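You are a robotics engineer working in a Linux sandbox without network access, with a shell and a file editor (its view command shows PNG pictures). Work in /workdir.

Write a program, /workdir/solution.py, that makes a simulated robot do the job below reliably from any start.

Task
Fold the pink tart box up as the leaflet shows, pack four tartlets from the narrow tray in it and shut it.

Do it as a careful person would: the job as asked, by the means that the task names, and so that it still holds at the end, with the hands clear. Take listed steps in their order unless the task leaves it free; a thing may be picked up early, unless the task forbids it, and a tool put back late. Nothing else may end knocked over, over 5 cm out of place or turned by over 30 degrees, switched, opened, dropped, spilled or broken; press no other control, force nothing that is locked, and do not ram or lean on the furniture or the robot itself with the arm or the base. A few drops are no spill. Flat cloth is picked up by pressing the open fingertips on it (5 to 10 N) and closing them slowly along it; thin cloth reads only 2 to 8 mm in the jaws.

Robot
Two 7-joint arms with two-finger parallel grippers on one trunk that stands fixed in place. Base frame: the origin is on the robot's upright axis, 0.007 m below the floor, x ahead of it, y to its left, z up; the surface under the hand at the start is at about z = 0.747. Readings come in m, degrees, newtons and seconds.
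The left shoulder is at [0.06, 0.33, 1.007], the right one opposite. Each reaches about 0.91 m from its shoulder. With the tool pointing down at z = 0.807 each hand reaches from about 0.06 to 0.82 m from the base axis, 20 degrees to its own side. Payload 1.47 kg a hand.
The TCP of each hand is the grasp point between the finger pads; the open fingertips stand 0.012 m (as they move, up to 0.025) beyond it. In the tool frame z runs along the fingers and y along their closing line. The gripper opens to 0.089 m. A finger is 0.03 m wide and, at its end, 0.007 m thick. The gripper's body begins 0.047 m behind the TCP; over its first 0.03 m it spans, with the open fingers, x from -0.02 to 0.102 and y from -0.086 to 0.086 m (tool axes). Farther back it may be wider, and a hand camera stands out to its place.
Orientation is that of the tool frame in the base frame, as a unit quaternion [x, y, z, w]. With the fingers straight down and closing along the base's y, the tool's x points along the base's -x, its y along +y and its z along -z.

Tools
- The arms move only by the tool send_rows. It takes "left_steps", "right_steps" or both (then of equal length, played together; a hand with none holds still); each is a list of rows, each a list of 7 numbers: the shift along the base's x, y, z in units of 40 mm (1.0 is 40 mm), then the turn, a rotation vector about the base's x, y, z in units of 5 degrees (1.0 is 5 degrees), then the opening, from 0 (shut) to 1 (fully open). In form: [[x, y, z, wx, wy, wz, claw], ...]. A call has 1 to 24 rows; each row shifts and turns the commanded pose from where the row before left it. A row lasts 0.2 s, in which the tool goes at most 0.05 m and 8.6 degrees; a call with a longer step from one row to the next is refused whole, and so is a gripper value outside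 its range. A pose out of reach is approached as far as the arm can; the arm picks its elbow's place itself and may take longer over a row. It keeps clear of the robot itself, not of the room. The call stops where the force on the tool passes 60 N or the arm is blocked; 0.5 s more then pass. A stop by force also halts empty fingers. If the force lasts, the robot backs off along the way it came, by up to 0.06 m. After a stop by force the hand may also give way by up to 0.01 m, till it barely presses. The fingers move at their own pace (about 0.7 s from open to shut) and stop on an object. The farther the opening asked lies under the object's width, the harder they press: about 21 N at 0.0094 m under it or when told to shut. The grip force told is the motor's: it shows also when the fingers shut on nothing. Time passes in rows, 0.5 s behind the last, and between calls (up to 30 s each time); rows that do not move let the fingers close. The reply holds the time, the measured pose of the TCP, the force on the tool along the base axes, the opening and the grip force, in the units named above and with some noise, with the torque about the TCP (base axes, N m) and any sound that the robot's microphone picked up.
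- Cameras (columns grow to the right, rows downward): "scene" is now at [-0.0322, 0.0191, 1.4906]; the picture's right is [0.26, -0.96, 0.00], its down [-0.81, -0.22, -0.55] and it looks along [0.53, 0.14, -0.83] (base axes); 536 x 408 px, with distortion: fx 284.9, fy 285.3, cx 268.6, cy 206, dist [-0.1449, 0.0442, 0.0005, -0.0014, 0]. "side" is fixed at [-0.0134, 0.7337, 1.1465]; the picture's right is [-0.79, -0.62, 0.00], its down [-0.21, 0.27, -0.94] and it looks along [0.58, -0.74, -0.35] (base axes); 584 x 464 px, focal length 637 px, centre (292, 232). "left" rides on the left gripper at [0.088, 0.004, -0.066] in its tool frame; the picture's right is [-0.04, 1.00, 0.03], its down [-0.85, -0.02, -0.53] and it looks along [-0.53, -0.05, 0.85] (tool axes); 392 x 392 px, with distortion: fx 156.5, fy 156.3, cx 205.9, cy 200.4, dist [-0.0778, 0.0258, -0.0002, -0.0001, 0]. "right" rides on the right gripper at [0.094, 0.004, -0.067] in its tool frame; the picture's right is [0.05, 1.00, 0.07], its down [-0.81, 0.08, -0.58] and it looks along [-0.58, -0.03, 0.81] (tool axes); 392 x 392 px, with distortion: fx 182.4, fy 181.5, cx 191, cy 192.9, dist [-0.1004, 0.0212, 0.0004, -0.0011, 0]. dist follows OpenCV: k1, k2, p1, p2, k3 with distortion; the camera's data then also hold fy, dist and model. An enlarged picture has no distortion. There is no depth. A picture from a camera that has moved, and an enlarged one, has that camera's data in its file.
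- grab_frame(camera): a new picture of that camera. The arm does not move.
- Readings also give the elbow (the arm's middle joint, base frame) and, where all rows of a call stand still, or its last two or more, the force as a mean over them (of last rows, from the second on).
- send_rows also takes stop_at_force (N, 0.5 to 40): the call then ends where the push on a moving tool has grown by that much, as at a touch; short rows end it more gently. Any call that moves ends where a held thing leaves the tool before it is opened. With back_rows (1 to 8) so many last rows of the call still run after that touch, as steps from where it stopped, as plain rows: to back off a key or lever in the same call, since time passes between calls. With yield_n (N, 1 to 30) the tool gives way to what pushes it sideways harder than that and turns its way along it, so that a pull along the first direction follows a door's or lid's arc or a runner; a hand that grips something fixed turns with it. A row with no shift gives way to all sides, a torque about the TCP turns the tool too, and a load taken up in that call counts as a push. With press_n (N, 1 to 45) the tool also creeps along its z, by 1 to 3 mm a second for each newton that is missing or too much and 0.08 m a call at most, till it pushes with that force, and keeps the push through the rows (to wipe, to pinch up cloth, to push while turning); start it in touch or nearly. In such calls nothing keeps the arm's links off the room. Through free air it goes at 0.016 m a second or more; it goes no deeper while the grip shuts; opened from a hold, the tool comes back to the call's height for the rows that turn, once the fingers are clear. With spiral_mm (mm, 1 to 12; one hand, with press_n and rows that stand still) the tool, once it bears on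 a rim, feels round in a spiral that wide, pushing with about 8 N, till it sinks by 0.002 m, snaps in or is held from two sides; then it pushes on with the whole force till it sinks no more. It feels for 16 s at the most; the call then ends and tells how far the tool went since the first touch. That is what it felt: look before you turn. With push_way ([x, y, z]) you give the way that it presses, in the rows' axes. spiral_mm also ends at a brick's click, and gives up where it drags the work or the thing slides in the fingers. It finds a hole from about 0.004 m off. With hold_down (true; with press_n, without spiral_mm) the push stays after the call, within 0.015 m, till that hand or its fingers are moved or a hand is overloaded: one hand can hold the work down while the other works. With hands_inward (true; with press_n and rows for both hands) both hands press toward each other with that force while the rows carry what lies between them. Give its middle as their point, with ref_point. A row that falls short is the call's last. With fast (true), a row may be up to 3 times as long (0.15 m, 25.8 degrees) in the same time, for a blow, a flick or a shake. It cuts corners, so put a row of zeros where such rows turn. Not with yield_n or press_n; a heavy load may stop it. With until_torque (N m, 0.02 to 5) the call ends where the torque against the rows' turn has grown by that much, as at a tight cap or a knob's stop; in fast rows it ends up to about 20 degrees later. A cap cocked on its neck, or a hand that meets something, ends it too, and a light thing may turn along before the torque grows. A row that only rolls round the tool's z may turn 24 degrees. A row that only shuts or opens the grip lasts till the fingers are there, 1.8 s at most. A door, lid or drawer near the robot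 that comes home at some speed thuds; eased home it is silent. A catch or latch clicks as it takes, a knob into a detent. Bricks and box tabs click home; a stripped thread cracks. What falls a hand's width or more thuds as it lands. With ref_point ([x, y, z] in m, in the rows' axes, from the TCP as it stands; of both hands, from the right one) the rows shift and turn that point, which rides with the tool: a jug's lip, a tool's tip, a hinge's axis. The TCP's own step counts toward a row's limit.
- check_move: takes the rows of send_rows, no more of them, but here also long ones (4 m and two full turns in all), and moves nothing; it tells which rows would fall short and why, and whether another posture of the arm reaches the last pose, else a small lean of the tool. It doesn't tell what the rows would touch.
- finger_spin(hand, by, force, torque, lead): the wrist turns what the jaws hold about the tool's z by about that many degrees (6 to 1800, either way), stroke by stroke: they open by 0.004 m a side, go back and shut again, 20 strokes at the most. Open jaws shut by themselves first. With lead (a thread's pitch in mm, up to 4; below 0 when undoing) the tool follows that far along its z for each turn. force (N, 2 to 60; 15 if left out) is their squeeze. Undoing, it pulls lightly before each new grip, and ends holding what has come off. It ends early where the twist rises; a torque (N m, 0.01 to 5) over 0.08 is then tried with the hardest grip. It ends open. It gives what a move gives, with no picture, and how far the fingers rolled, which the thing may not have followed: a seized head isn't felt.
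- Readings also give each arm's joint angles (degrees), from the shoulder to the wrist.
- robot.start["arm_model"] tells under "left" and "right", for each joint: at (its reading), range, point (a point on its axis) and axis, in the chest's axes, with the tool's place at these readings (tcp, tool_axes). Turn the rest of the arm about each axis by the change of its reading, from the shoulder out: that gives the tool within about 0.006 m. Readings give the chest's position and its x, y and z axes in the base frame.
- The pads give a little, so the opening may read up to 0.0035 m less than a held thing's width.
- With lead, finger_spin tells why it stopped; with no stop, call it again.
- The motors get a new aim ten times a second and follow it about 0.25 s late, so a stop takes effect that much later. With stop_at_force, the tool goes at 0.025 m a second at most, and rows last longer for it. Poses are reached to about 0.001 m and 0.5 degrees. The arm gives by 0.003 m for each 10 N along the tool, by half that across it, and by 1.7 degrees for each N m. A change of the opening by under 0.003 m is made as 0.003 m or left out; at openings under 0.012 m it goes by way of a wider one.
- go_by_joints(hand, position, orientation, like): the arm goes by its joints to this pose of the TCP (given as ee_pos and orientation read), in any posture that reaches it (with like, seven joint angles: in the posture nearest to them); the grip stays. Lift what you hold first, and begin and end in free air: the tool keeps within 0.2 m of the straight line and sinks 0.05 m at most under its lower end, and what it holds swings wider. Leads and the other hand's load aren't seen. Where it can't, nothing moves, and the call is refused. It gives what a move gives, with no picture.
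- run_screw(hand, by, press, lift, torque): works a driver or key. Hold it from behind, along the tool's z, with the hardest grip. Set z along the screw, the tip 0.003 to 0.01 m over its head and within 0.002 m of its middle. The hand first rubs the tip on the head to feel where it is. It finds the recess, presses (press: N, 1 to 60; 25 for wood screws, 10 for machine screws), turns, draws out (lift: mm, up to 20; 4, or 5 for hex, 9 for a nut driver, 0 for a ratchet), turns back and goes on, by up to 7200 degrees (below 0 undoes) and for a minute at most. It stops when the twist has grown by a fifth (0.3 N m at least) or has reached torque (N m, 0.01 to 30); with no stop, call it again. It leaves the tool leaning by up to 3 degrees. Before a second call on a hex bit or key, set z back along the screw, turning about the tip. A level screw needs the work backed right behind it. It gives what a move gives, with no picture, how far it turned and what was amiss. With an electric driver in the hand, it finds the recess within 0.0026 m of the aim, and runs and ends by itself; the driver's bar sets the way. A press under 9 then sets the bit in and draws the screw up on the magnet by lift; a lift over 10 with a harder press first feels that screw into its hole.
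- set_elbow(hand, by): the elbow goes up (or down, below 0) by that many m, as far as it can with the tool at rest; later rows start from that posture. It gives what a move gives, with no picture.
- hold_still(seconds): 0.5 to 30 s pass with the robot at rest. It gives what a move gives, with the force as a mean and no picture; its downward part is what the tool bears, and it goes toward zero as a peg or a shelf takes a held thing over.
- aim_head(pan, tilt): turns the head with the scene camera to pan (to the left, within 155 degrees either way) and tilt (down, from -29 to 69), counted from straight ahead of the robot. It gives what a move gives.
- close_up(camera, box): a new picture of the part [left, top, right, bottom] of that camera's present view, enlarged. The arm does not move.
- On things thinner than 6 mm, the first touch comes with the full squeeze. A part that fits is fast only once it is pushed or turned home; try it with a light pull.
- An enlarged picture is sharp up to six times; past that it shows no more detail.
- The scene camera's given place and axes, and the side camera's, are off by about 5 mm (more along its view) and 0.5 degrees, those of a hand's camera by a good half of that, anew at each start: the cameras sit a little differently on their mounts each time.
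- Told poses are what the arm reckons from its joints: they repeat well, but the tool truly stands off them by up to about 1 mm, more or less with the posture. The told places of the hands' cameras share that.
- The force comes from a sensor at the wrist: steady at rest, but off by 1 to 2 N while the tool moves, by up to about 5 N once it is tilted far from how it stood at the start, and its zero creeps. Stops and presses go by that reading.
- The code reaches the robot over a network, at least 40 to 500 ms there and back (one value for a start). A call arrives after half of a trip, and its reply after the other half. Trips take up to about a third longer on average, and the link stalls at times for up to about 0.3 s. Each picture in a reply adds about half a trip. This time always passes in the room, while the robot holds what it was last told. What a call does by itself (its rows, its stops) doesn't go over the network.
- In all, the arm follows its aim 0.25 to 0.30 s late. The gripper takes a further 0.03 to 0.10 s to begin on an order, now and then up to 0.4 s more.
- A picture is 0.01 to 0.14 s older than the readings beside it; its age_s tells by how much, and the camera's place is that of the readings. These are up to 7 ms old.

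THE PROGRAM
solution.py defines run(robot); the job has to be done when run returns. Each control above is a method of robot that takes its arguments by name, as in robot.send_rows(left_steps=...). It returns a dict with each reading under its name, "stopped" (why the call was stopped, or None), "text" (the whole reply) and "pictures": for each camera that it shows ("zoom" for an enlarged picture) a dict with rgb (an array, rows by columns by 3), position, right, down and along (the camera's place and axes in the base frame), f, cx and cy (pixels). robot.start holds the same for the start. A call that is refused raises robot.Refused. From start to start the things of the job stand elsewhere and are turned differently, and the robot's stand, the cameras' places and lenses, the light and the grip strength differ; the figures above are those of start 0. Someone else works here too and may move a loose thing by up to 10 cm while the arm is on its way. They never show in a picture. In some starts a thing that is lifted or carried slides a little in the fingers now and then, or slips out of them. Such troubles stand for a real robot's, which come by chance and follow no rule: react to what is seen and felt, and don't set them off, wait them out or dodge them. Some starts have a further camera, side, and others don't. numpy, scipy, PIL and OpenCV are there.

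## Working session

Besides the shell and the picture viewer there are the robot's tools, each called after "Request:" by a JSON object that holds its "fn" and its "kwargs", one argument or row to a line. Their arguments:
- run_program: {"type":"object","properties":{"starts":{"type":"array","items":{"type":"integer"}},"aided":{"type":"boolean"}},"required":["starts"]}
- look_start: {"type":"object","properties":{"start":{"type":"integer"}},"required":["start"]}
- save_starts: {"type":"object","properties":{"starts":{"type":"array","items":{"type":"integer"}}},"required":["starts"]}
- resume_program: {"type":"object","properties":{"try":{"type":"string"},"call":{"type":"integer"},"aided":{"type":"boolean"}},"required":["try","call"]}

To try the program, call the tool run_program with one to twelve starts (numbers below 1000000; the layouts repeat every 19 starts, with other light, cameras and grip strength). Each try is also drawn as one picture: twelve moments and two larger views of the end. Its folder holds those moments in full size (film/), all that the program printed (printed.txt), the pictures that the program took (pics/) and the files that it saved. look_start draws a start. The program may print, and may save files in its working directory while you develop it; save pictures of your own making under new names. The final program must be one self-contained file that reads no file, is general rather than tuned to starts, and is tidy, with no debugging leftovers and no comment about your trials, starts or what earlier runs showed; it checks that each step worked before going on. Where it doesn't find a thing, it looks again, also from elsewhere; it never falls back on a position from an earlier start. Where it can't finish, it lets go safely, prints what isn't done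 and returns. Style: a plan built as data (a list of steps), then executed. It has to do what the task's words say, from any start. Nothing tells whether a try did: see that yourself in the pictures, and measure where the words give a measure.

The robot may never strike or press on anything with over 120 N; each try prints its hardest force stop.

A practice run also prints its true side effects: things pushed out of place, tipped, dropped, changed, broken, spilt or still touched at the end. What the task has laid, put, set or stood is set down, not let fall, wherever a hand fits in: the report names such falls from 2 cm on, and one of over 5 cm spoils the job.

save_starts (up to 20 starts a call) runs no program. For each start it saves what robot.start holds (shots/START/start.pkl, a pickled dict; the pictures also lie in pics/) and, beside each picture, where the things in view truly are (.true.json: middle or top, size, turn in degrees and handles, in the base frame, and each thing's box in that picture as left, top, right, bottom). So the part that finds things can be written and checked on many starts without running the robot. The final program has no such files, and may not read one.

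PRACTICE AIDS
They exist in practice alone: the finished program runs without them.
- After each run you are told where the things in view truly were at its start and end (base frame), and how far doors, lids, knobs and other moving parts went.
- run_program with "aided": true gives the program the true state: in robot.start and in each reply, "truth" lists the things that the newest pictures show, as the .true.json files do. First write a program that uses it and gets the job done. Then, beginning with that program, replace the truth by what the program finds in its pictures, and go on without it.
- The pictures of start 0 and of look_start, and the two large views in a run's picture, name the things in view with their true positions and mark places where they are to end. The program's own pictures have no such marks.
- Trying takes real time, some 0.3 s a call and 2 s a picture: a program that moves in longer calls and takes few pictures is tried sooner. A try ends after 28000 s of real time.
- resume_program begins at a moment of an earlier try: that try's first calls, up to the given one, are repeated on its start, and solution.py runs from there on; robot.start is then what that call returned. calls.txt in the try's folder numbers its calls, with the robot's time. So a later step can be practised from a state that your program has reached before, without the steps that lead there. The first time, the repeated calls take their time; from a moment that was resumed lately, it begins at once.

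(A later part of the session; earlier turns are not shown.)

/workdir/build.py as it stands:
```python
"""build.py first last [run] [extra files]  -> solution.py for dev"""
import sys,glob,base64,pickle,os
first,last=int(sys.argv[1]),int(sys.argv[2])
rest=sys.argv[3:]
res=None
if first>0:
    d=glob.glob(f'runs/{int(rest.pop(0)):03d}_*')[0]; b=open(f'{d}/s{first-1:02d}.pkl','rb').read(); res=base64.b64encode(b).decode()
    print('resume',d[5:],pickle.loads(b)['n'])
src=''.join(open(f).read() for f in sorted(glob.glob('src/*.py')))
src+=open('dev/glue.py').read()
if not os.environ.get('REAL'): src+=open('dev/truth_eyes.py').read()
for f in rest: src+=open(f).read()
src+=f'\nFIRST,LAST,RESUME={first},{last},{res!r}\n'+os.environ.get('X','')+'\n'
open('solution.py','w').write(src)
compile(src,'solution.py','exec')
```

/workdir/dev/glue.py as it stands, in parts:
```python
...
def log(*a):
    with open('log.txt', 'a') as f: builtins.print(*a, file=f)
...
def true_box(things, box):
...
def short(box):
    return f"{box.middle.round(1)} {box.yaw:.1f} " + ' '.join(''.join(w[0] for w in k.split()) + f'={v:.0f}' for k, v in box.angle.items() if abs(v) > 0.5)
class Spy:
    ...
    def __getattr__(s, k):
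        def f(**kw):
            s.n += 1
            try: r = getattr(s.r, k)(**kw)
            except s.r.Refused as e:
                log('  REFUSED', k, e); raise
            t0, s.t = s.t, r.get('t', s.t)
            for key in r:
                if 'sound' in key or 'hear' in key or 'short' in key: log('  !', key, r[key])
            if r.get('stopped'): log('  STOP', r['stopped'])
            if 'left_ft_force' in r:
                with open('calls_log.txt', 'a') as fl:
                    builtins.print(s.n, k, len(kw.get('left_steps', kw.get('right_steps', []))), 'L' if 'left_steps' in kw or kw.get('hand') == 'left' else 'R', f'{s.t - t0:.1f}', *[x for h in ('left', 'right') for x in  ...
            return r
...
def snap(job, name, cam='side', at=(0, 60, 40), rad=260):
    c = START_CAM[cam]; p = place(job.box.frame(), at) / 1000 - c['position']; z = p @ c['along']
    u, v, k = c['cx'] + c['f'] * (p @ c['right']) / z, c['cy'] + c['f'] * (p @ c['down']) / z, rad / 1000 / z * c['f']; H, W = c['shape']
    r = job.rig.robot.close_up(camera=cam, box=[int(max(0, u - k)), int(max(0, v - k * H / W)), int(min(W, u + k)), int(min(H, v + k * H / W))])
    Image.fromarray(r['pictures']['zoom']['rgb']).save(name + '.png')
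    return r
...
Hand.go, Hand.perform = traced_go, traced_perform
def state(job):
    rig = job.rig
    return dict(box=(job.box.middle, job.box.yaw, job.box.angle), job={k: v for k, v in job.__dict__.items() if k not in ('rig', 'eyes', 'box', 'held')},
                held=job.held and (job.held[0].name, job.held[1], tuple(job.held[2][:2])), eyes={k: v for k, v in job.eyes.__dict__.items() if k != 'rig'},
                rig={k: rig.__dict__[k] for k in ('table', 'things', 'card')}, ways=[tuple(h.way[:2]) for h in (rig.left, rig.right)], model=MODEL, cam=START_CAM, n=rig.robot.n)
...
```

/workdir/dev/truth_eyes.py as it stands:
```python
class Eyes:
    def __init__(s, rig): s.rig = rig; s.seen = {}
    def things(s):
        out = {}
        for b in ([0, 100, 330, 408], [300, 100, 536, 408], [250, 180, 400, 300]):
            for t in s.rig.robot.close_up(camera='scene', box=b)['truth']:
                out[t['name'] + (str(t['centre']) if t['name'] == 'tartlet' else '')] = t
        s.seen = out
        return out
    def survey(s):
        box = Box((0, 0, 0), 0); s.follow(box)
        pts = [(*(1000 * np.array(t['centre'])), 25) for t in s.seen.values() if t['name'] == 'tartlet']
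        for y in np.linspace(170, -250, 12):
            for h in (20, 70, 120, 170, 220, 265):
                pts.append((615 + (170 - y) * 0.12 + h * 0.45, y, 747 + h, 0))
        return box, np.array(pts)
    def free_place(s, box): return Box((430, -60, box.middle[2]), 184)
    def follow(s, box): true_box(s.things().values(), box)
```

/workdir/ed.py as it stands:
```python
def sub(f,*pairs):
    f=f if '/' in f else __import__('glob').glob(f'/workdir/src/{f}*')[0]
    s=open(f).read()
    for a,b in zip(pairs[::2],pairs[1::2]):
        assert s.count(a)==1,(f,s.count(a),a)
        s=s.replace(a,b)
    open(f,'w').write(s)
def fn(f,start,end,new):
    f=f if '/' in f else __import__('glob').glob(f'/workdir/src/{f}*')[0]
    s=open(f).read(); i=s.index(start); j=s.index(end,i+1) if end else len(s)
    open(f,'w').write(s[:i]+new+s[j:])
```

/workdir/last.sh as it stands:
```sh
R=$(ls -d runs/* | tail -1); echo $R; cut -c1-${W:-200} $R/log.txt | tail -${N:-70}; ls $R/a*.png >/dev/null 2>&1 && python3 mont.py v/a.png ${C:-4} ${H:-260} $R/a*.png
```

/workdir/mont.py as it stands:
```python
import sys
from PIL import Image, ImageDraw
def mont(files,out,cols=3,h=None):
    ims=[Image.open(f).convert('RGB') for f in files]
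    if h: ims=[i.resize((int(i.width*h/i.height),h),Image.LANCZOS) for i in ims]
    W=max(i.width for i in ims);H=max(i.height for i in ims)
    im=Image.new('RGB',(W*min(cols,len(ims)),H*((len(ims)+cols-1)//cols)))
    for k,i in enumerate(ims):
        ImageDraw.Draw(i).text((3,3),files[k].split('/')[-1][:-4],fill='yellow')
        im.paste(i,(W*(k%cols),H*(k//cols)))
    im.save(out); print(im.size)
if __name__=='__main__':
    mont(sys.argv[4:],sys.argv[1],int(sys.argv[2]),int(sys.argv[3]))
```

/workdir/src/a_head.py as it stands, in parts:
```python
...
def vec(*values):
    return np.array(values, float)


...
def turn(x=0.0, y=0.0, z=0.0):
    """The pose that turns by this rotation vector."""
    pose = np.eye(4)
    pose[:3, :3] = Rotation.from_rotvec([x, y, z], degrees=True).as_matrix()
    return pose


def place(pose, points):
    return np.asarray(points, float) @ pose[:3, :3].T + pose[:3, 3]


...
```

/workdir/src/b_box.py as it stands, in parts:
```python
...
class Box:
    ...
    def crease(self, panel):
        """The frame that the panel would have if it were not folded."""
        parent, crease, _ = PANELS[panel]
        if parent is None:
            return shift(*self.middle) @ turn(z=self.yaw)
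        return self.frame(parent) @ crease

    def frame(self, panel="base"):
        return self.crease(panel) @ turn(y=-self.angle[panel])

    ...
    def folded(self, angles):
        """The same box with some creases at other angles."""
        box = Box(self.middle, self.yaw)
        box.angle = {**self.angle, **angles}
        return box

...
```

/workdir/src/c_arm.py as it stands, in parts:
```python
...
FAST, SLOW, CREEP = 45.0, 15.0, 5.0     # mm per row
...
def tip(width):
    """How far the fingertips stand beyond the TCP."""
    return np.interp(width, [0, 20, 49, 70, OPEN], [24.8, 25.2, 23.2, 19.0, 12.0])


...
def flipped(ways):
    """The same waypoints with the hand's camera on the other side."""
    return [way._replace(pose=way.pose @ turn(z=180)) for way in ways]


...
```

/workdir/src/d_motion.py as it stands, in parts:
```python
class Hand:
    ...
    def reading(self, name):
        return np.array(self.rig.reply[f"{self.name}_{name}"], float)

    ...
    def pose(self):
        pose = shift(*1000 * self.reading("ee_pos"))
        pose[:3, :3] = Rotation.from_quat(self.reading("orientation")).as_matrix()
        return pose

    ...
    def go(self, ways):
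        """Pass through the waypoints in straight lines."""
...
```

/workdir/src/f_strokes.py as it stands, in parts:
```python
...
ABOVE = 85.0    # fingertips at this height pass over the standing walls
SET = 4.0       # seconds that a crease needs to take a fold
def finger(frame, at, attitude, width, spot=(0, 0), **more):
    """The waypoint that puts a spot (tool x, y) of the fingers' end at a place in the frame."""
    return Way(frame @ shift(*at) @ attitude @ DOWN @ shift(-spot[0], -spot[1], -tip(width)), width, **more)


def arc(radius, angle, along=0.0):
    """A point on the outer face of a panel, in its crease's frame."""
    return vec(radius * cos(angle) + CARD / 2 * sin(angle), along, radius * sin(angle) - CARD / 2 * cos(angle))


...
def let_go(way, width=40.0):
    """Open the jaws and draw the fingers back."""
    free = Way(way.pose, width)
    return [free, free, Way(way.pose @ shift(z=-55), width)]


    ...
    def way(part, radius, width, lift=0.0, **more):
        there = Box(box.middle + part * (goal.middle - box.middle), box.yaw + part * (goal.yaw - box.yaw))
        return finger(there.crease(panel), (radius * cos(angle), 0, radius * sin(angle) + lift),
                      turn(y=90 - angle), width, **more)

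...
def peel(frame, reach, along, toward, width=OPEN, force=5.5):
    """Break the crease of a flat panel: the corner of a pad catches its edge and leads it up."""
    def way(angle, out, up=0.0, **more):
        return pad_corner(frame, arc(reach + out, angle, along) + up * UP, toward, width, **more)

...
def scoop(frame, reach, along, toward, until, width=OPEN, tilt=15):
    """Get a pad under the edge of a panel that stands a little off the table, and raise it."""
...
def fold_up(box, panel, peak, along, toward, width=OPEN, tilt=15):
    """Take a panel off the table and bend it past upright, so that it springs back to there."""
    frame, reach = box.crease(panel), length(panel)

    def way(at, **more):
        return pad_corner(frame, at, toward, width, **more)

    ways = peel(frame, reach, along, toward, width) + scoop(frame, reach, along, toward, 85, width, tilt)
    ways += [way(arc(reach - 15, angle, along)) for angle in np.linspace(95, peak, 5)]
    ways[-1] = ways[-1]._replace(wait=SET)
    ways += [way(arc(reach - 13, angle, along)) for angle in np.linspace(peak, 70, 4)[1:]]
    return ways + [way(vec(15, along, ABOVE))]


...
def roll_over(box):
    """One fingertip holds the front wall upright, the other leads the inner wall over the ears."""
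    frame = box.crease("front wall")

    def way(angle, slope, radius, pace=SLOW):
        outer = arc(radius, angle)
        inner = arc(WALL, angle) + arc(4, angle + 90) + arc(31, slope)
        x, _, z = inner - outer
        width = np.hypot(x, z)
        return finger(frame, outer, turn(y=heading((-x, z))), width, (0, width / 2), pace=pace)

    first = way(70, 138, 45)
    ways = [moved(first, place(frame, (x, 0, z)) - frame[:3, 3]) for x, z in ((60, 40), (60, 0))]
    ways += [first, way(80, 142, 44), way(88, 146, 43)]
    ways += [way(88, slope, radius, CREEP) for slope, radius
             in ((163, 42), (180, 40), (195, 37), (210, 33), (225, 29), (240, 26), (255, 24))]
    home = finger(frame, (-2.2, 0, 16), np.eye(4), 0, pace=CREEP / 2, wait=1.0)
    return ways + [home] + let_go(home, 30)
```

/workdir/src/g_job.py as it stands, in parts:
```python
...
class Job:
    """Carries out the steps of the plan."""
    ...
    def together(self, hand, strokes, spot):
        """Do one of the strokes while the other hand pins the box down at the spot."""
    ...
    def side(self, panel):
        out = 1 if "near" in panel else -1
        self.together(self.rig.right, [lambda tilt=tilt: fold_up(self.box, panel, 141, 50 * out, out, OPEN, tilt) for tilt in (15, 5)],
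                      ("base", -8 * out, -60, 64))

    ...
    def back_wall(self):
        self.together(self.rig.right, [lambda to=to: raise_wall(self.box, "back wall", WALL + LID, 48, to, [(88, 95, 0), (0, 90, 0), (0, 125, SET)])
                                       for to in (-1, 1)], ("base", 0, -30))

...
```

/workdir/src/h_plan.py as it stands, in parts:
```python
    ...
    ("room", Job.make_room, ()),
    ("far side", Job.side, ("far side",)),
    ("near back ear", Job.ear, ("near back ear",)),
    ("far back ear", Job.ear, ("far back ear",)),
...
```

View /workdir/v/b.png

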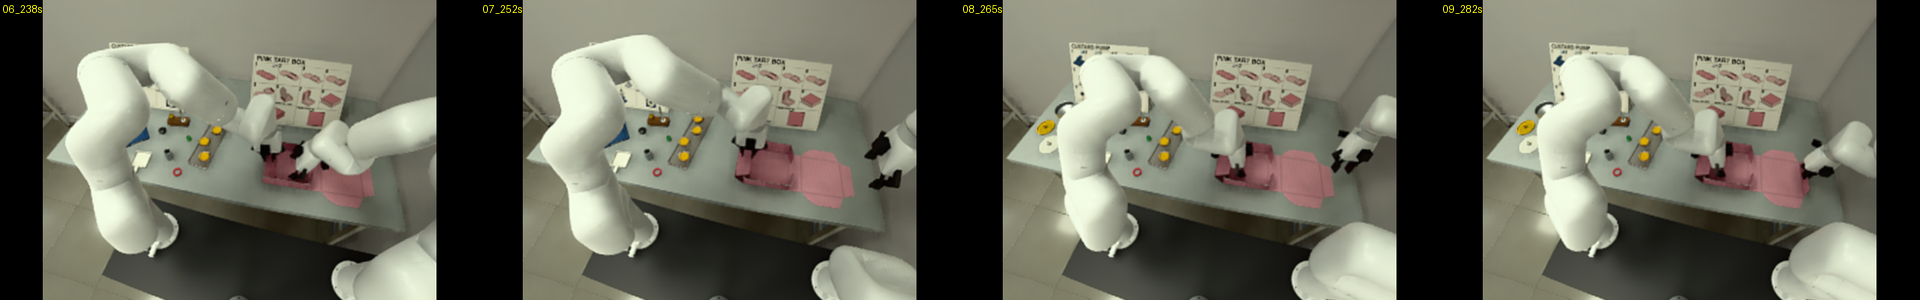

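```bash
cd /workdir && python3 - <<'EOF'
from ed import *
sub('f_','''    ways = peel(frame, reach, along, toward, width) + scoop(frame, reach, along, toward, 85, width, tilt)
''','''    if box.angle[panel] > 60:
        ways = [way(vec(40, along, ABOVE)), way(vec(40, along, reach - 17))]
    else:
        ways = peel(frame, reach, along, toward, width) + scoop(frame, reach, along, toward, 85, width, tilt)
''')
sub('g_','panel, 141, 50 * out','panel, 157, 50 * out','("base", -8 * out, -60, 64)','("base", -14 * out, -60, 56)',
'[(88, 95, 0), (0, 90, 0), (0, 125, SET)]','[(88, 95, 0.5), (0, 90, 0), (0, 135, SET), (0, 82, 0)]')
sub('h_','''    ("far side", Job.side, ("far side",)),
''','''    ("far side", lambda job: (job.side("far side"), log(short(job.box)), job.side("near side")), ()),
''')
EOF
X="TRACE=[9]" python3 build.py 3 9 17
```

```text
resume 017_start0 54
```

Request:
{"fn": "resume_program", "kwargs": {
  "try": "017_start0",
  "call": 54,
  "aided": true
}}

```text
start 0: the program ran to its end; ended at 267 s after 160 calls; force stops 0; side effects: party box is still touched; party box inner is still touched; picture: runs/031_start0/film.png
truly, at the start (base frame, m): pink tart box middle [0.437, -0.048, 0.748], turned -161.0 degrees; tartlet middle [0.451, 0.305, 0.762], turned 161.0 degrees; pink tart box inside top [0.437, -0.049, 0.749], turned -161.0 degrees; tartlet middle [0.525, 0.272, 0.762], turned -20.0 degrees; tartlet middle [0.379, 0.278, 0.762], turned 145.0 degrees; tartlet middle [0.593, 0.288, 0.762], turned 19.0 degrees; pump barrel middle [0.347, 0.425, 0.771], turned -139.0 degrees; pink tart box left side middle [0.544, -0.011, 0.748], turned to -0.0 degrees (shut 90.0, open 0.0); pink tart box front wall middle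 [0.399, 0.062, 0.748], turned to -0.0 degrees (shut 90.0, open 0.0); seal ring middle [0.29, 0.365, 0.751], turned -45.0 degrees; pink tart box left front ear middle [0.506, 0.099, 0.748], turned to -0.0 degrees (shut 90.0, open 0.0); plunger spring middle [0.455, 0.381, 0.759], turned -77.0 degrees; pink tart box wall top middle [0.389, 0.09, 0.748], turned to -0.0 degrees (shut 90.0, open 0.0); narrow tray middle [0.492, 0.284, 0.751], turned -95.0 degrees; pink tart box inner wall middle [0.38, 0.118, 0.748], turned to -0.0 degrees (shut 90.0, open 0.0); pink tart box right side middle [0.33, -0.085, 0.748], turned to -0.0 degrees (shut 90.0, open 0.0)
truly, at the end (base frame, m): pink tart box middle [0.427, -0.056, 0.748], turned -176.0 degrees; tartlet middle [0.451, 0.305, 0.762], turned 161.0 degrees; pink tart box inside top [0.427, -0.057, 0.749], turned -176.0 degrees; tartlet middle [0.525, 0.272, 0.762], turned -20.0 degrees; tartlet middle [0.379, 0.278, 0.762], turned 145.0 degrees; tartlet middle [0.593, 0.288, 0.762], turned 19.0 degrees; pink tart box inner wall middle [0.42, 0.035, 0.807], turned to 35.2 degrees (shut 90.0, open 0.0); pink tart box wall top middle [0.418, 0.061, 0.795], turned to 65.1 degrees (shut 90.0, open 0.0); pink tart box front wall middle [0.419, 0.048, 0.771], turned to 57.0 degrees (shut 90.0, open 0.0); pink tart box right back ear middle [0.377, -0.15, 0.775], turned to 85.2 degrees (shut 90.0, open 0.0); pink tart box left front ear middle [0.479, 0.037, 0.777], turned to 86.0 degrees (shut 90.0, open 0.0); pink tart box left back ear middle [0.493, -0.142, 0.777], turned to 83.9 degrees (shut 90.0, open 0.0); pink tart box right side middle [0.341, -0.063, 0.775], turned to 89.8 degrees (shut 90.0, open 0.0); pink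 tart box right front ear middle [0.364, 0.027, 0.775], turned to 88.1 degrees (shut 90.0, open 0.0); pink tart box left side middle [0.515, -0.05, 0.775], turned to 85.9 degrees (shut 90.0, open 0.0); pink tart box back wall middle [0.436, -0.173, 0.748], turned to 0.0 degrees (shut 90.0, open 0.0)
truly, parts that move: pink tart box left side turns from 90 (shut) to 0 (open) degrees: -0 at the start, -0 to 148.9 on the way, 85.9 at the end; pink tart box front wall turns from 90 (shut) to 0 (open) degrees: -0 at the start, -0 to 90.5 on the way, 57 at the end; pink tart box left front ear turns from 90 (shut) to 0 (open) degrees: -0 at the start, -26.8 to 149.5 on the way, 86 at the end; pink tart box wall top turns from 90 (shut) to 0 (open) degrees: -0 at the start, -0 to 102.6 on the way, 65.1 at the end; pink tart box inner wall turns from 90 (shut) to 0 (open) degrees: -0 at the start, -0 to 60.5 on the way, 35.2 at the end; pink tart box right side turns from 90 (shut) to 0 (open) degrees: -0 at the start, -0 to 151.8 on the way, 89.8 at the end; pink tart box right back ear turns from 90 (shut) to 0 (open) degrees: -0.9 at the start, -35 to 148.1 on the way, 85.2 at the end; pink tart box right front ear turns from 90 (shut) to 0 (open) degrees: -0.9 at the start, -35.1 to 150.1 on the way, 88.1 at the end
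```

```bash
cd /workdir && H=230 bash last.sh | grep -v '^pairs\|^joints'
```

```text
runs/031_start0
[429.9 -60.4 747.7] 184.1 ns=80 nfe=-1 nbe=-1
  STOP stopped in row 5 (left hand): the held thing left the tool; the commanded pose is now the measured one
== 3 far side t=120 real=72 call=102 [429.  -59.8 747.6] 183.9 ns=89 fs=85 nfe=-14 nbe=-14 ffe=-10 fbe=-10
  STOP stopped in row 5 (left hand): the held thing left the tool; the commanded pose is now the measured one
== 4 near back ear t=145 real=104 call=124 [427.8 -58.7 747.6] 183.8 ns=84 fs=85 nfe=-14 nbe=85 ffe=-10 fbe=-10
== 5 far back ear t=159 real=126 call=135 [428.  -58.7 747.7] 183.8 ns=84 fs=82 nfe=-14 nbe=85 ffe=-10 fbe=84
== 6 near front ear t=184 real=159 call=156 [426.7 -57.4 747.6] 183.9 ns=85 fs=82 nfe=87 nbe=85 ffe=-10 fbe=84
== 7 far front ear t=197 real=181 call=167 [426.9 -57.3 747.6] 183.9 ns=85 fs=82 nfe=87 nbe=85 ffe=86 fbe=84
== 8 front wall t=236 real=242 call=187 [427.5 -57.5 747.6] 184.1 ns=85 fs=82 nfe=87 nbe=85 ffe=86 fbe=84 fw=36 wt=42 iw=12
   193 l [  -1. -154.   99.] w40 [ 0.2  0.4 -0.3] [427.6 -57.5 747.6] 184.1 ns=85 fs=82 nfe=87 nbe=85 ffe=86 fbe=84 fw=36 wt=42 iw=12
   194 l [   0. -154.   58.] w40 [-0.1 -0.1  0. ] [427.6 -57.5 747.6] 184.1 ns=85 fs=82 nfe=87 nbe=85 ffe=86 fbe=84 fw=36 wt=42 iw=12
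   195 l [  0. -94.  59.] w40 [-1.1 -0.5  0.3] [427.6 -57.5 747.5] 184.1 ns=85 fs=82 nfe=87 nbe=85 ffe=86 fbe=84 fw=70 wt=55 iw=15
   196 l [  0. -85.  59.] w40 [ 0.  -0.9 -0.5] [427.5 -57.5 747.4] 184.1 ns=85 fs=82 nfe=88 nbe=85 ffe=88 fbe=84 fw=80 wt=50 iw=14
   197 l [ -1. -78.  59.] w41 [-0.5 -1.1 -1. ] [427.5 -57.5 747.4] 184.1 ns=85 fs=82 nfe=90 nbe=85 ffe=93 fbe=84 fw=88 wt=47 iw=13
   198 l [  0. -75.  54.] w40 [-0.4 -0.6  0.4] [427.4 -57.4 747.5] 184.1 ns=85 fs=84 nfe=92 nbe=85 ffe=97 fbe=84 fw=89 wt=58 iw=17
   199 l [  0. -74.  49.] w38 [ 1.7 -0.5  1. ] [427.5 -57.4 747.3] 184.2 ns=86 fs=86 nfe=93 nbe=85 ffe=97 fbe=84 fw=89 wt=68 iw=22
   200 l [ -1. -74.  44.] w36 [-0.3  0.5  2. ] [427.6 -57.3 747.4] 184.2 ns=88 fs=88 nfe=93 nbe=85 ffe=96 fbe=84 fw=90 wt=74 iw=28
   201 l [ -0. -75.  38.] w32 [-0.6  0.3  2.1] [427.5 -57.4 747.5] 184.1 ns=89 fs=89 nfe=93 nbe=85 ffe=93 fbe=84 fw=90 wt=90 iw=27
  STOP stopped in row 1 (left hand): the held thing left the tool; the commanded pose is now the measured one
   203 l [ -1. -78.  32.] w26 [0.9 0.8 2.9] [427.4 -57.2 747.3] 184.2 ns=90 fs=90 nfe=91 nbe=85 ffe=91 fbe=84 fw=90 wt=102 iw=30
   203 l [ -1. -78.  32.] w26 [0.9 0.8 2.9] [427.4 -57.2 747.3] 184.2 ns=90 fs=90 nfe=91 nbe=85 ffe=91 fbe=84 fw=90 wt=102 iw=30
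   204 l [ -1. -81.  29.] w20 [0.3 1.6 3.6] [427.4 -57.  747.3] 184.2 ns=90 fs=90 nfe=90 nbe=85 ffe=90 fbe=84 fw=90 wt=103 iw=46
   205 l [ -1. -84.  27.] w15 [-0.   2.3  5.2] [427.4 -57.1 747.3] 184.2 ns=90 fs=90 nfe=90 nbe=85 ffe=90 fbe=84 fw=90 wt=102 iw=60
   206 l [ -1. -83.  27.] w15 [ 6.9 -2.8 22.3] [427.4 -57.1 747.2] 184.2 ns=90 fs=90 nfe=90 nbe=85 ffe=90 fbe=84 fw=90 wt=102 iw=60
   208 l [ -2. -83.  28.] w30 [-0.4  0.8  1.4] [427.4 -56.9 747.3] 184.1 ns=90 fs=90 nfe=90 nbe=85 ffe=90 fbe=84 fw=89 wt=97 iw=50
   209 l [ -2. -83.  28.] w30 [-1.1  0.7  1.1] [427.4 -56.9 747.3] 184.1 ns=90 fs=90 nfe=90 nbe=85 ffe=90 fbe=84 fw=89 wt=97 iw=50
   210 l [ -0. -88.  71.] w30 [-0.2 -0.4  0. ] [427.1 -56.5 747.6] 184.4 ns=90 fs=86 nfe=88 nbe=85 ffe=86 fbe=84 fw=57 wt=65 iw=35
== 9 inner wall t=266 real=287 call=214 [427.1 -56.5 747.7] 184.4 ns=90 fs=86 nfe=88 nbe=85 ffe=86 fbe=84 fw=57 wt=65 iw=35
(1156, 460)
```

View /workdir/v/a.png

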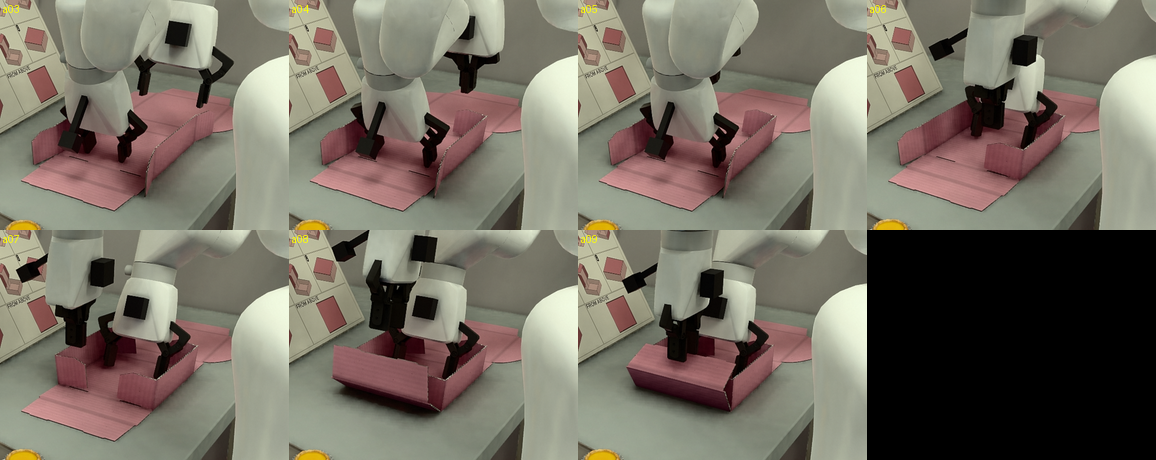

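```bash
cd /workdir && python3 - <<'EOF'
from ed import *
sub('f_','arc(31, slope)','arc(np.interp(slope, (146, 230), (33, 44)), slope)',
'((163, 42), (180, 40), (195, 37), (210, 33), (225, 29), (240, 26), (255, 24))]','((163, 42), (180, 40), (195, 36), (210, 29), (225, 22), (238, 17), (250, 13))]',
'''    home = finger(frame, (-2.2, 0, 16), np.eye(4), 0, pace=CREEP / 2, wait=1.0)
    return ways + [home] + let_go(home, 30)''','''    ways += [finger(frame, (-2.2, 0, z), np.eye(4), 0, pace=CREEP / 3, wait=1.5) for z in (15, 10)]
    return ways + let_go(ways[-1], 30)''')
EOF
X="TRACE=[9]" python3 build.py 9 10 31
```

```text
resume 031_start0 187
```

Request:
{"fn": "resume_program", "kwargs": {
  "try": "031_start0",
  "call": 187,
  "aided": true
}}

```text
start 0: the program ran to its end; ended at 329 s after 65 calls; force stops 0; side effects: party box is still touched; picture: runs/032_start0/film.png
truly, at the start (base frame, m): pink tart box middle [0.437, -0.048, 0.748], turned -161.0 degrees; tartlet middle [0.451, 0.305, 0.762], turned 161.0 degrees; pink tart box inside top [0.437, -0.049, 0.749], turned -161.0 degrees; tartlet middle [0.525, 0.272, 0.762], turned -20.0 degrees; tartlet middle [0.379, 0.278, 0.762], turned 145.0 degrees; tartlet middle [0.593, 0.288, 0.762], turned 19.0 degrees; pump barrel middle [0.347, 0.425, 0.771], turned -139.0 degrees; pink tart box left side middle [0.544, -0.011, 0.748], turned to -0.0 degrees (shut 90.0, open 0.0); pink tart box front wall middle [0.399, 0.062, 0.748], turned to -0.0 degrees (shut 90.0, open 0.0); seal ring middle [0.29, 0.365, 0.751], turned -45.0 degrees; pink tart box left front ear middle [0.506, 0.099, 0.748], turned to -0.0 degrees (shut 90.0, open 0.0); plunger spring middle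 [0.455, 0.381, 0.759], turned -77.0 degrees; pink tart box wall top middle [0.389, 0.09, 0.748], turned to -0.0 degrees (shut 90.0, open 0.0); narrow tray middle [0.492, 0.284, 0.751], turned -95.0 degrees; pink tart box inner wall middle [0.38, 0.118, 0.748], turned to -0.0 degrees (shut 90.0, open 0.0); pink tart box right side middle [0.33, -0.085, 0.748], turned to -0.0 degrees (shut 90.0, open 0.0)
truly, at the end (base frame, m): pink tart box middle [0.466, -0.106, 0.748], turned -151.0 degrees; tartlet middle [0.451, 0.305, 0.762], turned 161.0 degrees; pink tart box inside top [0.466, -0.107, 0.749], turned -151.0 degrees; tartlet middle [0.525, 0.272, 0.762], turned -20.0 degrees; tartlet middle [0.379, 0.278, 0.762], turned 145.0 degrees; tartlet middle [0.593, 0.288, 0.762], turned 19.0 degrees; pink tart box lid flap middle [0.621, -0.385, 0.776], turned to 78.7 degrees (shut 90.0, open 0.0); pink tart box front wall middle [0.413, -0.011, 0.768], turned to 47.0 degrees (shut 90.0, open 0.0); pink tart box right side middle [0.39, -0.148, 0.775], turned to 87.3 degrees (shut 90.0, open 0.0); pink tart box right front ear middle [0.372, -0.056, 0.776], turned to 86.3 degrees (shut 90.0, open 0.0); pink tart box left front ear middle [0.475, 0.001, 0.777], turned to 85.5 degrees (shut 90.0, open 0.0); pink tart box inner wall middle [0.416, -0.015, 0.808], turned to 39.1 degrees (shut 90.0, open 0.0); pink tart box left side middle [0.543, -0.063, 0.775], turned to 84.3 degrees (shut 90.0, open 0.0); pink tart box wall top middle [0.405, 0.004, 0.79], turned to 57.5 degrees (shut 90.0, open 0.0); pink tart box right back ear middle [0.458, -0.213, 0.776], turned to 85.0 degrees (shut 90.0, open 0.0); pink tart box left back ear middle [0.562, -0.156, 0.777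], turned to 83.7 degrees (shut 90.0, open 0.0)
truly, parts that move: pink tart box left side turns from 90 (shut) to 0 (open) degrees: -0 at the start, -0 to 148.9 on the way, 84.3 at the end; pink tart box front wall turns from 90 (shut) to 0 (open) degrees: -0 at the start, -0 to 90.5 on the way, 47 at the end; pink tart box left front ear turns from 90 (shut) to 0 (open) degrees: -0 at the start, -26.8 to 149.5 on the way, 85.5 at the end; pink tart box wall top turns from 90 (shut) to 0 (open) degrees: -0 at the start, -0 to 100.8 on the way, 57.5 at the end; pink tart box inner wall turns from 90 (shut) to 0 (open) degrees: -0 at the start, -0 to 69 on the way, 39.1 at the end; pink tart box right side turns from 90 (shut) to 0 (open) degrees: -0 at the start, -0 to 151.8 on the way, 87.3 at the end; pink tart box right back ear turns from 90 (shut) to 0 (open) degrees: -0.9 at the start, -35 to 148.1 on the way, 85 at the end; pink tart box right front ear turns from 90 (shut) to 0 (open) degrees: -0.9 at the start, -35.1 to 150.1 on the way, 86.3 at the end
```

```bash
cd /workdir && H=300 bash last.sh | grep -v '^pairs\|^joints' | sed 's/\[42[^]]*\]//'
```

```text
runs/032_start0
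   197 l [   0. -154.   99.] w43 [ 0.2  0.2 -0.1]  184.1 ns=85 fs=82 nfe=87 nbe=85 ffe=86 fbe=84 fw=36 wt=42 iw=12
   198 l [  -0. -153.   59.] w43 [-0.1 -0.2  0.3]  184.1 ns=85 fs=82 nfe=87 nbe=85 ffe=86 fbe=84 fw=36 wt=42 iw=12
   199 l [  0. -94.  60.] w43 [-0.1 -0.8  0.8]  184.1 ns=85 fs=82 nfe=87 nbe=85 ffe=86 fbe=84 fw=69 wt=54 iw=15
   200 l [  0. -84.  59.] w44 [ 0.2 -1.  -1. ]  184.1 ns=85 fs=82 nfe=88 nbe=85 ffe=88 fbe=84 fw=79 wt=52 iw=14
   201 l [ -0. -77.  59.] w44 [-0.3 -1.4 -0.5]  184.1 ns=85 fs=82 nfe=89 nbe=85 ffe=92 fbe=84 fw=87 wt=48 iw=13
   202 l [ -0. -73.  54.] w44 [-0.4 -0.8  1.3]  184.1 ns=85 fs=84 nfe=92 nbe=85 ffe=97 fbe=84 fw=88 wt=59 iw=18
   203 l [  0. -72.  48.] w44 [-0.1 -0.4  1.9]  184.2 ns=86 fs=86 nfe=95 nbe=85 ffe=100 fbe=84 fw=90 wt=68 iw=23
   204 l [  0. -72.  41.] w44 [-0.5 -0.9  2.2]  184.2 ns=88 fs=88 nfe=94 nbe=85 ffe=93 fbe=84 fw=90 wt=75 iw=31
   205 l [ -0. -71.  32.] w40 [ 0.2 -0.2  1.9]  184.1 ns=89 fs=89 nfe=93 nbe=85 ffe=93 fbe=84 fw=90 wt=89 iw=30
   206 l [  0. -74.  24.] w35 [1.  0.4 2. ]  184.1 ns=90 fs=90 nfe=91 nbe=85 ffe=91 fbe=84 fw=90 wt=100 iw=35
   207 l [ -1. -77.  18.] w28 [-0.2  0.9  2.5]  184.1 ns=90 fs=90 nfe=90 nbe=85 ffe=90 fbe=84 fw=90 wt=101 iw=48
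  STOP stopped in row 2 (left hand): the held thing left the tool; the commanded pose is now the measured one
   209 l [ -0. -81.  15.] w18 [ 0.4 -0.1  2.8]  184.1 ns=90 fs=90 nfe=90 nbe=85 ffe=90 fbe=84 fw=90 wt=101 iw=62
   209 l [ -0. -81.  15.] w18 [ 0.4 -0.1  2.8]  184.1 ns=90 fs=90 nfe=90 nbe=85 ffe=90 fbe=84 fw=90 wt=101 iw=62
   210 l [ -1. -86.  15.] w18 [0.7 3.2 0. ]  184.3 ns=90 fs=90 nfe=90 nbe=85 ffe=90 fbe=84 fw=89 wt=98 iw=66
   212 l [ -1. -86.  15.] w17 [ 3.4 -0.7 10.5]  184.4 ns=90 fs=90 nfe=90 nbe=85 ffe=90 fbe=84 fw=89 wt=96 iw=68
   214 l [ -1. -87.  16.] w30 [-0.6  1.   0.9]  184.4 ns=90 fs=90 nfe=90 nbe=85 ffe=90 fbe=84 fw=89 wt=92 iw=64
   215 l [ -1. -87.  16.] w30 [-0.7  0.8  0.7]  184.3 ns=90 fs=90 nfe=90 nbe=85 ffe=90 fbe=84 fw=89 wt=92 iw=64
   216 l [ -0. -88.  65.] w30 [-0.3 -0.4  0.7]  184.3 ns=90 fs=86 nfe=88 nbe=85 ffe=86 fbe=84 fw=60 wt=64 iw=42
== 9 inner wall t=273 real=52 call=220  184.3 ns=90 fs=86 nfe=88 nbe=85 ffe=86 fbe=84 fw=60 wt=64 iw=42
  STOP stopped in row 6 (right hand): the held thing left the tool; the commanded pose is now the measured one
== 10 back wall t=328 real=132 call=252 [ 466. -106.  748.] 209.0 ns=87 fs=84 nfe=86 nbe=85 ffe=86 fbe=84 fw=47 wt=58 iw=39 f=79
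(754, 300)
```

View /workdir/v/a.png

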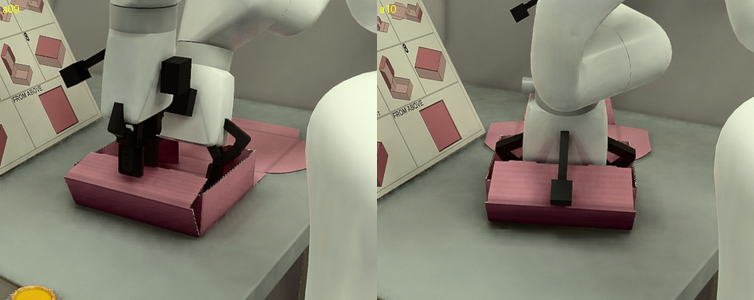

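```bash
cd /workdir && python3 - <<'EOF'
from ed import *
sub('dev/glue.py',"def state(job):",'''def hsnap(job, name, hand, at, rad):
    c = job.rig.robot.grab_frame(camera=hand)['pictures'][hand]; p = place(job.box.frame(), at) / 1000 - c['position']; z = p @ c['along']
    x, y = (p @ c['right']) / z, (p @ c['down']) / z; q = 1 + c['dist'][0] * (x * x + y * y)
    u, v, k = c['cx'] + c['f'] * x * q, c['cy'] + c['f'] * y * q, rad / 1000 / z * c['f']; H, W = c['rgb'].shape[:2]
    r = job.rig.robot.close_up(camera=hand, box=[int(max(0, u - k)), int(max(0, v - k)), int(min(W, u + k)), int(min(H, v + k))])
    Image.fromarray(r['pictures']['zoom']['rgb']).save(name + '.png')
def say(job, h, tag=''):
    b = true_box(job.rig.reply['truth'], job.box.folded({})); fr = job.box.frame()
    log(tag, job.rig.robot.n, place(np.linalg.inv(fr) @ h.pose, (0, 0, tip(h.width))).round(1), f'w{h.width:.1f} g{h.reading("finger_force"):.0f}', (fr[:3, :3].T @ (h.force - h.tare)).round(1), short(b))
def state(job):''',"""            for key in r:
                if 'sound' in key or 'hear' in key or 'short' in key: log('  !', key, r[key])
""","""            for m in re.findall(r'[^\\n]{0,50}(?:click|thud|sound|crack|snap)[^\\n]{0,60}', r.get('text', '')): log('  !', s.n, m)
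""")
EOF
cat > dev/x.py <<'EOF'
def extra(job):
    h=job.rig.left
    job.together(h,[lambda: roll_over(job.box)[:-5]],("base",0,35))
    fr=job.box.crease("front wall")
    snap(job,'a1','side',(0,-85,25),110)
    say(job,h)
    hsnap(job,'a2','right',(48,-75,5),45); hsnap(job,'a3','right',(-48,-75,5),45);snap(job,'b','side',(0,-85,25),110)
    def w(lean,z=14,width=0,open=14): return finger(fr,(0.8,0,z),turn(y=lean),open,(0,open/2),pace=2)._replace(width=width)
    h.go([w(0,14,0,17)]); say(job,h,'squeeze')
    for lean in (5,10,15,20,25,30):
        h.go([w(lean,14,0,h.width)]); say(job,h,lean)
    hsnap(job,'a4','right',(48,-75,5),45);snap(job,'b','side',(0,-85,25),110)
    for lean in (20,10,0):
        h.go([w(lean,14,0,h.width)]); say(job,h,lean)
    h.go([w(0,14,20,6)]*3); say(job,h,'open')
    hsnap(job,'a5','right',(48,-75,5),45)
EOF
python3 build.py 9 8 31 dev/x.py
```

```text
resume 031_start0 187
```

Request:
{"fn": "resume_program", "kwargs": {
  "try": "031_start0",
  "call": 187,
  "aided": true
}}

```text
start 0: the program ran to its end; ended at 260 s after 19 calls; force stops 1, the hardest at 72 N; side effects: party box front is still touched; party box inner is still touched; party box right side is still touched; picture: runs/033_start0/film.png
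truly, at the start (base frame, m): pink tart box middle [0.437, -0.048, 0.748], turned -161.0 degrees; tartlet middle [0.451, 0.305, 0.762], turned 161.0 degrees; pink tart box inside top [0.437, -0.049, 0.749], turned -161.0 degrees; tartlet middle [0.525, 0.272, 0.762], turned -20.0 degrees; tartlet middle [0.379, 0.278, 0.762], turned 145.0 degrees; tartlet middle [0.593, 0.288, 0.762], turned 19.0 degrees; pump barrel middle [0.347, 0.425, 0.771], turned -139.0 degrees; pink tart box left side middle [0.544, -0.011, 0.748], turned to -0.0 degrees (shut 90.0, open 0.0); pink tart box front wall middle [0.399, 0.062, 0.748], turned to -0.0 degrees (shut 90.0, open 0.0); seal ring middle [0.29, 0.365, 0.751], turned -45.0 degrees; pink tart box left front ear middle [0.506, 0.099, 0.748], turned to -0.0 degrees (shut 90.0, open 0.0); plunger spring middle [0.455, 0.381, 0.759], turned -77.0 degrees; pink tart box wall top middle [0.389, 0.09, 0.748], turned to -0.0 degrees (shut 90.0, open 0.0); narrow tray middle [0.492, 0.284, 0.751], turned -95.0 degrees; pink tart box inner wall middle [0.38, 0.118, 0.748], turned to -0.0 degrees (shut 90.0, open 0.0); pink tart box right side middle [0.33, -0.085, 0.748], turned to -0.0 degrees (shut 90.0, open 0.0)
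truly, at the end (base frame, m): pink tart box middle [0.47, -0.01, 0.75], turned -80.0 degrees; tartlet middle [0.451, 0.305, 0.762], turned 161.0 degrees; pink tart box inside top [0.472, -0.01, 0.751], turned -80.0 degrees; tartlet middle [0.525, 0.272, 0.762], turned -20.0 degrees; tartlet middle [0.379, 0.278, 0.762], turned 145.0 degrees; tartlet middle [0.593, 0.288, 0.762], turned 19.0 degrees; pink tart box inner wall middle [0.386, -0.025, 0.777], turned to 112.9 degrees (shut 90.0, open 0.0); pink tart box front wall middle [0.382, -0.026, 0.775], turned to 90.3 degrees (shut 90.0, open 0.0); pink tart box wall top middle [0.384, -0.025, 0.803], turned to 67.2 degrees (shut 90.0, open 0.0); pink tart box right side middle [0.485, -0.095, 0.777], turned to 88.5 degrees (shut 90.0, open 0.0); pink tart box left front ear middle [0.374, 0.031, 0.775], turned to 89.9 degrees (shut 90.0, open 0.0); pink tart box right front ear middle [0.394, -0.082, 0.775], turned to 89.9 degrees (shut 90.0, open 0.0); pink tart box left side middle [0.455, 0.075, 0.777], turned to 88.6 degrees (shut 90.0, open 0.0); pink tart box right back ear middle [0.569, -0.052, 0.779], turned to 84.3 degrees (shut 90.0, open 0.0); pink tart box back wall middle [0.585, 0.01, 0.756], turned to 7.9 degrees (shut 90.0, open 0.0); pink tart box left back ear middle [0.549, 0.063, 0.779], turned to 83.4 degrees (shut 90.0, open 0.0)
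truly, parts that move: pink tart box left side turns from 90 (shut) to 0 (open) degrees: -0 at the start, -0 to 90.4 on the way, 88.6 at the end; pink tart box front wall turns from 90 (shut) to 0 (open) degrees: -0 at the start, -0 to 90.5 on the way, 90.3 at the end; pink tart box left front ear turns from 90 (shut) to 0 (open) degrees: -0 at the start, -0 to 90.9 on the way, 89.9 at the end; pink tart box wall top turns from 90 (shut) to 0 (open) degrees: -0 at the start, -0 to 102 on the way, 67.2 at the end; pink tart box inner wall turns from 90 (shut) to 0 (open) degrees: -0 at the start, -0 to 113 on the way, 112.9 at the end; pink tart box right side turns from 90 (shut) to 0 (open) degrees: -0 at the start, -0 to 90.3 on the way, 88.5 at the end; pink tart box right back ear turns from 90 (shut) to 0 (open) degrees: 85.2 at the start, 84.3 to 85.2 on the way, 84.3 at the end; pink tart box left back ear turns from 90 (shut) to 0 (open) degrees: 83.9 at the start, 83.4 to 83.9 on the way, 83.4 at the end
```

```bash
cd /workdir && H=400 C=3 bash last.sh | grep -v '^pairs\|^joints' | sed 's/\[42[^]]*\]//; s/nfe.*fbe=..//'
```

```text
runs/033_start0
  STOP stopped in row 24 (left hand): the held thing left the tool; the commanded pose is now the measured one
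 199 [ -0.7 -81.   15.2] w18.9 g1 [-0.4  0.5  3.2]  184.1 ns=90 fs=90  fw=90 wt=102 iw=59
  STOP stopped in row 24 (left hand): the force on the tool passed its limit at 72 N (the readings are from after the stop); the commanded pose is now the measured one
als(): extra(job)
                             ~~~~~^^^^^
  File "solution.py", line 900, in extra
    h.go([w(0,14,0,17)]); say(job,h,'squeeze')
    ~~~~^^^^^^^^^^^^^^^^
  File "solution.py", line 825, in traced_go
    if not (TRACING and getattr(self, 'busy', 0)): return _go(self, ways)
                                                          ~~~^^^^^^^^^^^^
  File "solution.py", line 332, in go
    self.command("send_rows", **{f"{self.name}_steps": np.array(rows).tolist()})
    ~~~~~~~~~~~~^^^^^^^^^^^^^^^^^^^^^^^^^^^^^^^^^^^^^^^^^^^^^^^^^^^^^^^^^^^^^^^^
  File "solution.py", line 311, in command
    raise (Slipped if "left the tool" in stopped else Trouble)(f"the {self.name} hand {stopped}")
<run_path>.Trouble: the left hand stopped in row 24 (left hand): the force on the tool passed its limit at 72 N (the readings are from after the stop); the commanded pose is now the measured one

(1509, 800)
```

View /workdir/v/a.png

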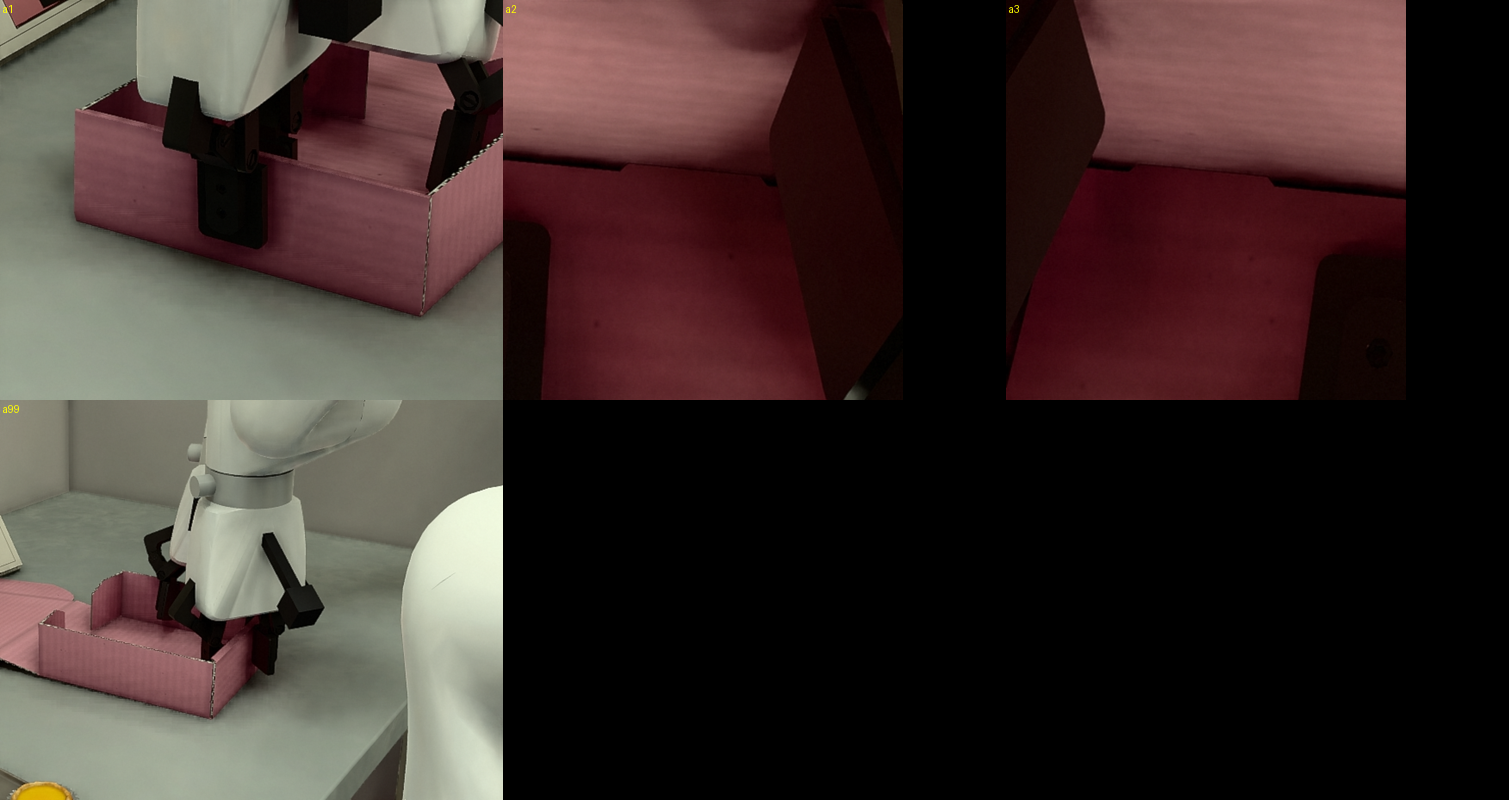

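```bash
cd /workdir && python3 - <<'EOF'
from ed import *
sub('dev/glue.py',"def state(job):",'''def like(h, w): return w if w.pose[:3, 0] @ h.way.pose[:3, 0] > 0 else flipped([w])[0]
def state(job):''')
EOF
cat > dev/x.py <<'EOF'
def extra(job):
    h=job.rig.left
    job.together(h,[lambda: roll_over(job.box)[:-5]],("base",0,35))
    fr=job.box.crease("front wall")
    snap(job,'b','side',(0,-85,25),110)
    say(job,h)
    def w(lean,z=14,width=0,open=14): return like(h,finger(fr,(0.8,0,z),turn(y=lean),open,(0,open/2),pace=2)._replace(width=width))
    h.go([w(0,14,0,17)]); say(job,h,'squeeze')
    for lean in (4,8,12,16,20,25):
        h.go([w(lean,14,0,h.width)]); say(job,h,lean)
    for lean in (10,0,-5,-10,0):
        h.go([w(lean,14,0,h.width)]); say(job,h,lean)
    h.go([w(0,14,20,6)]*3); say(job,h,'open')
    hsnap(job,'a5','right',(48,-75,5),45)
EOF
python3 build.py 9 8 31 dev/x.py
```

```text
resume 031_start0 187
```

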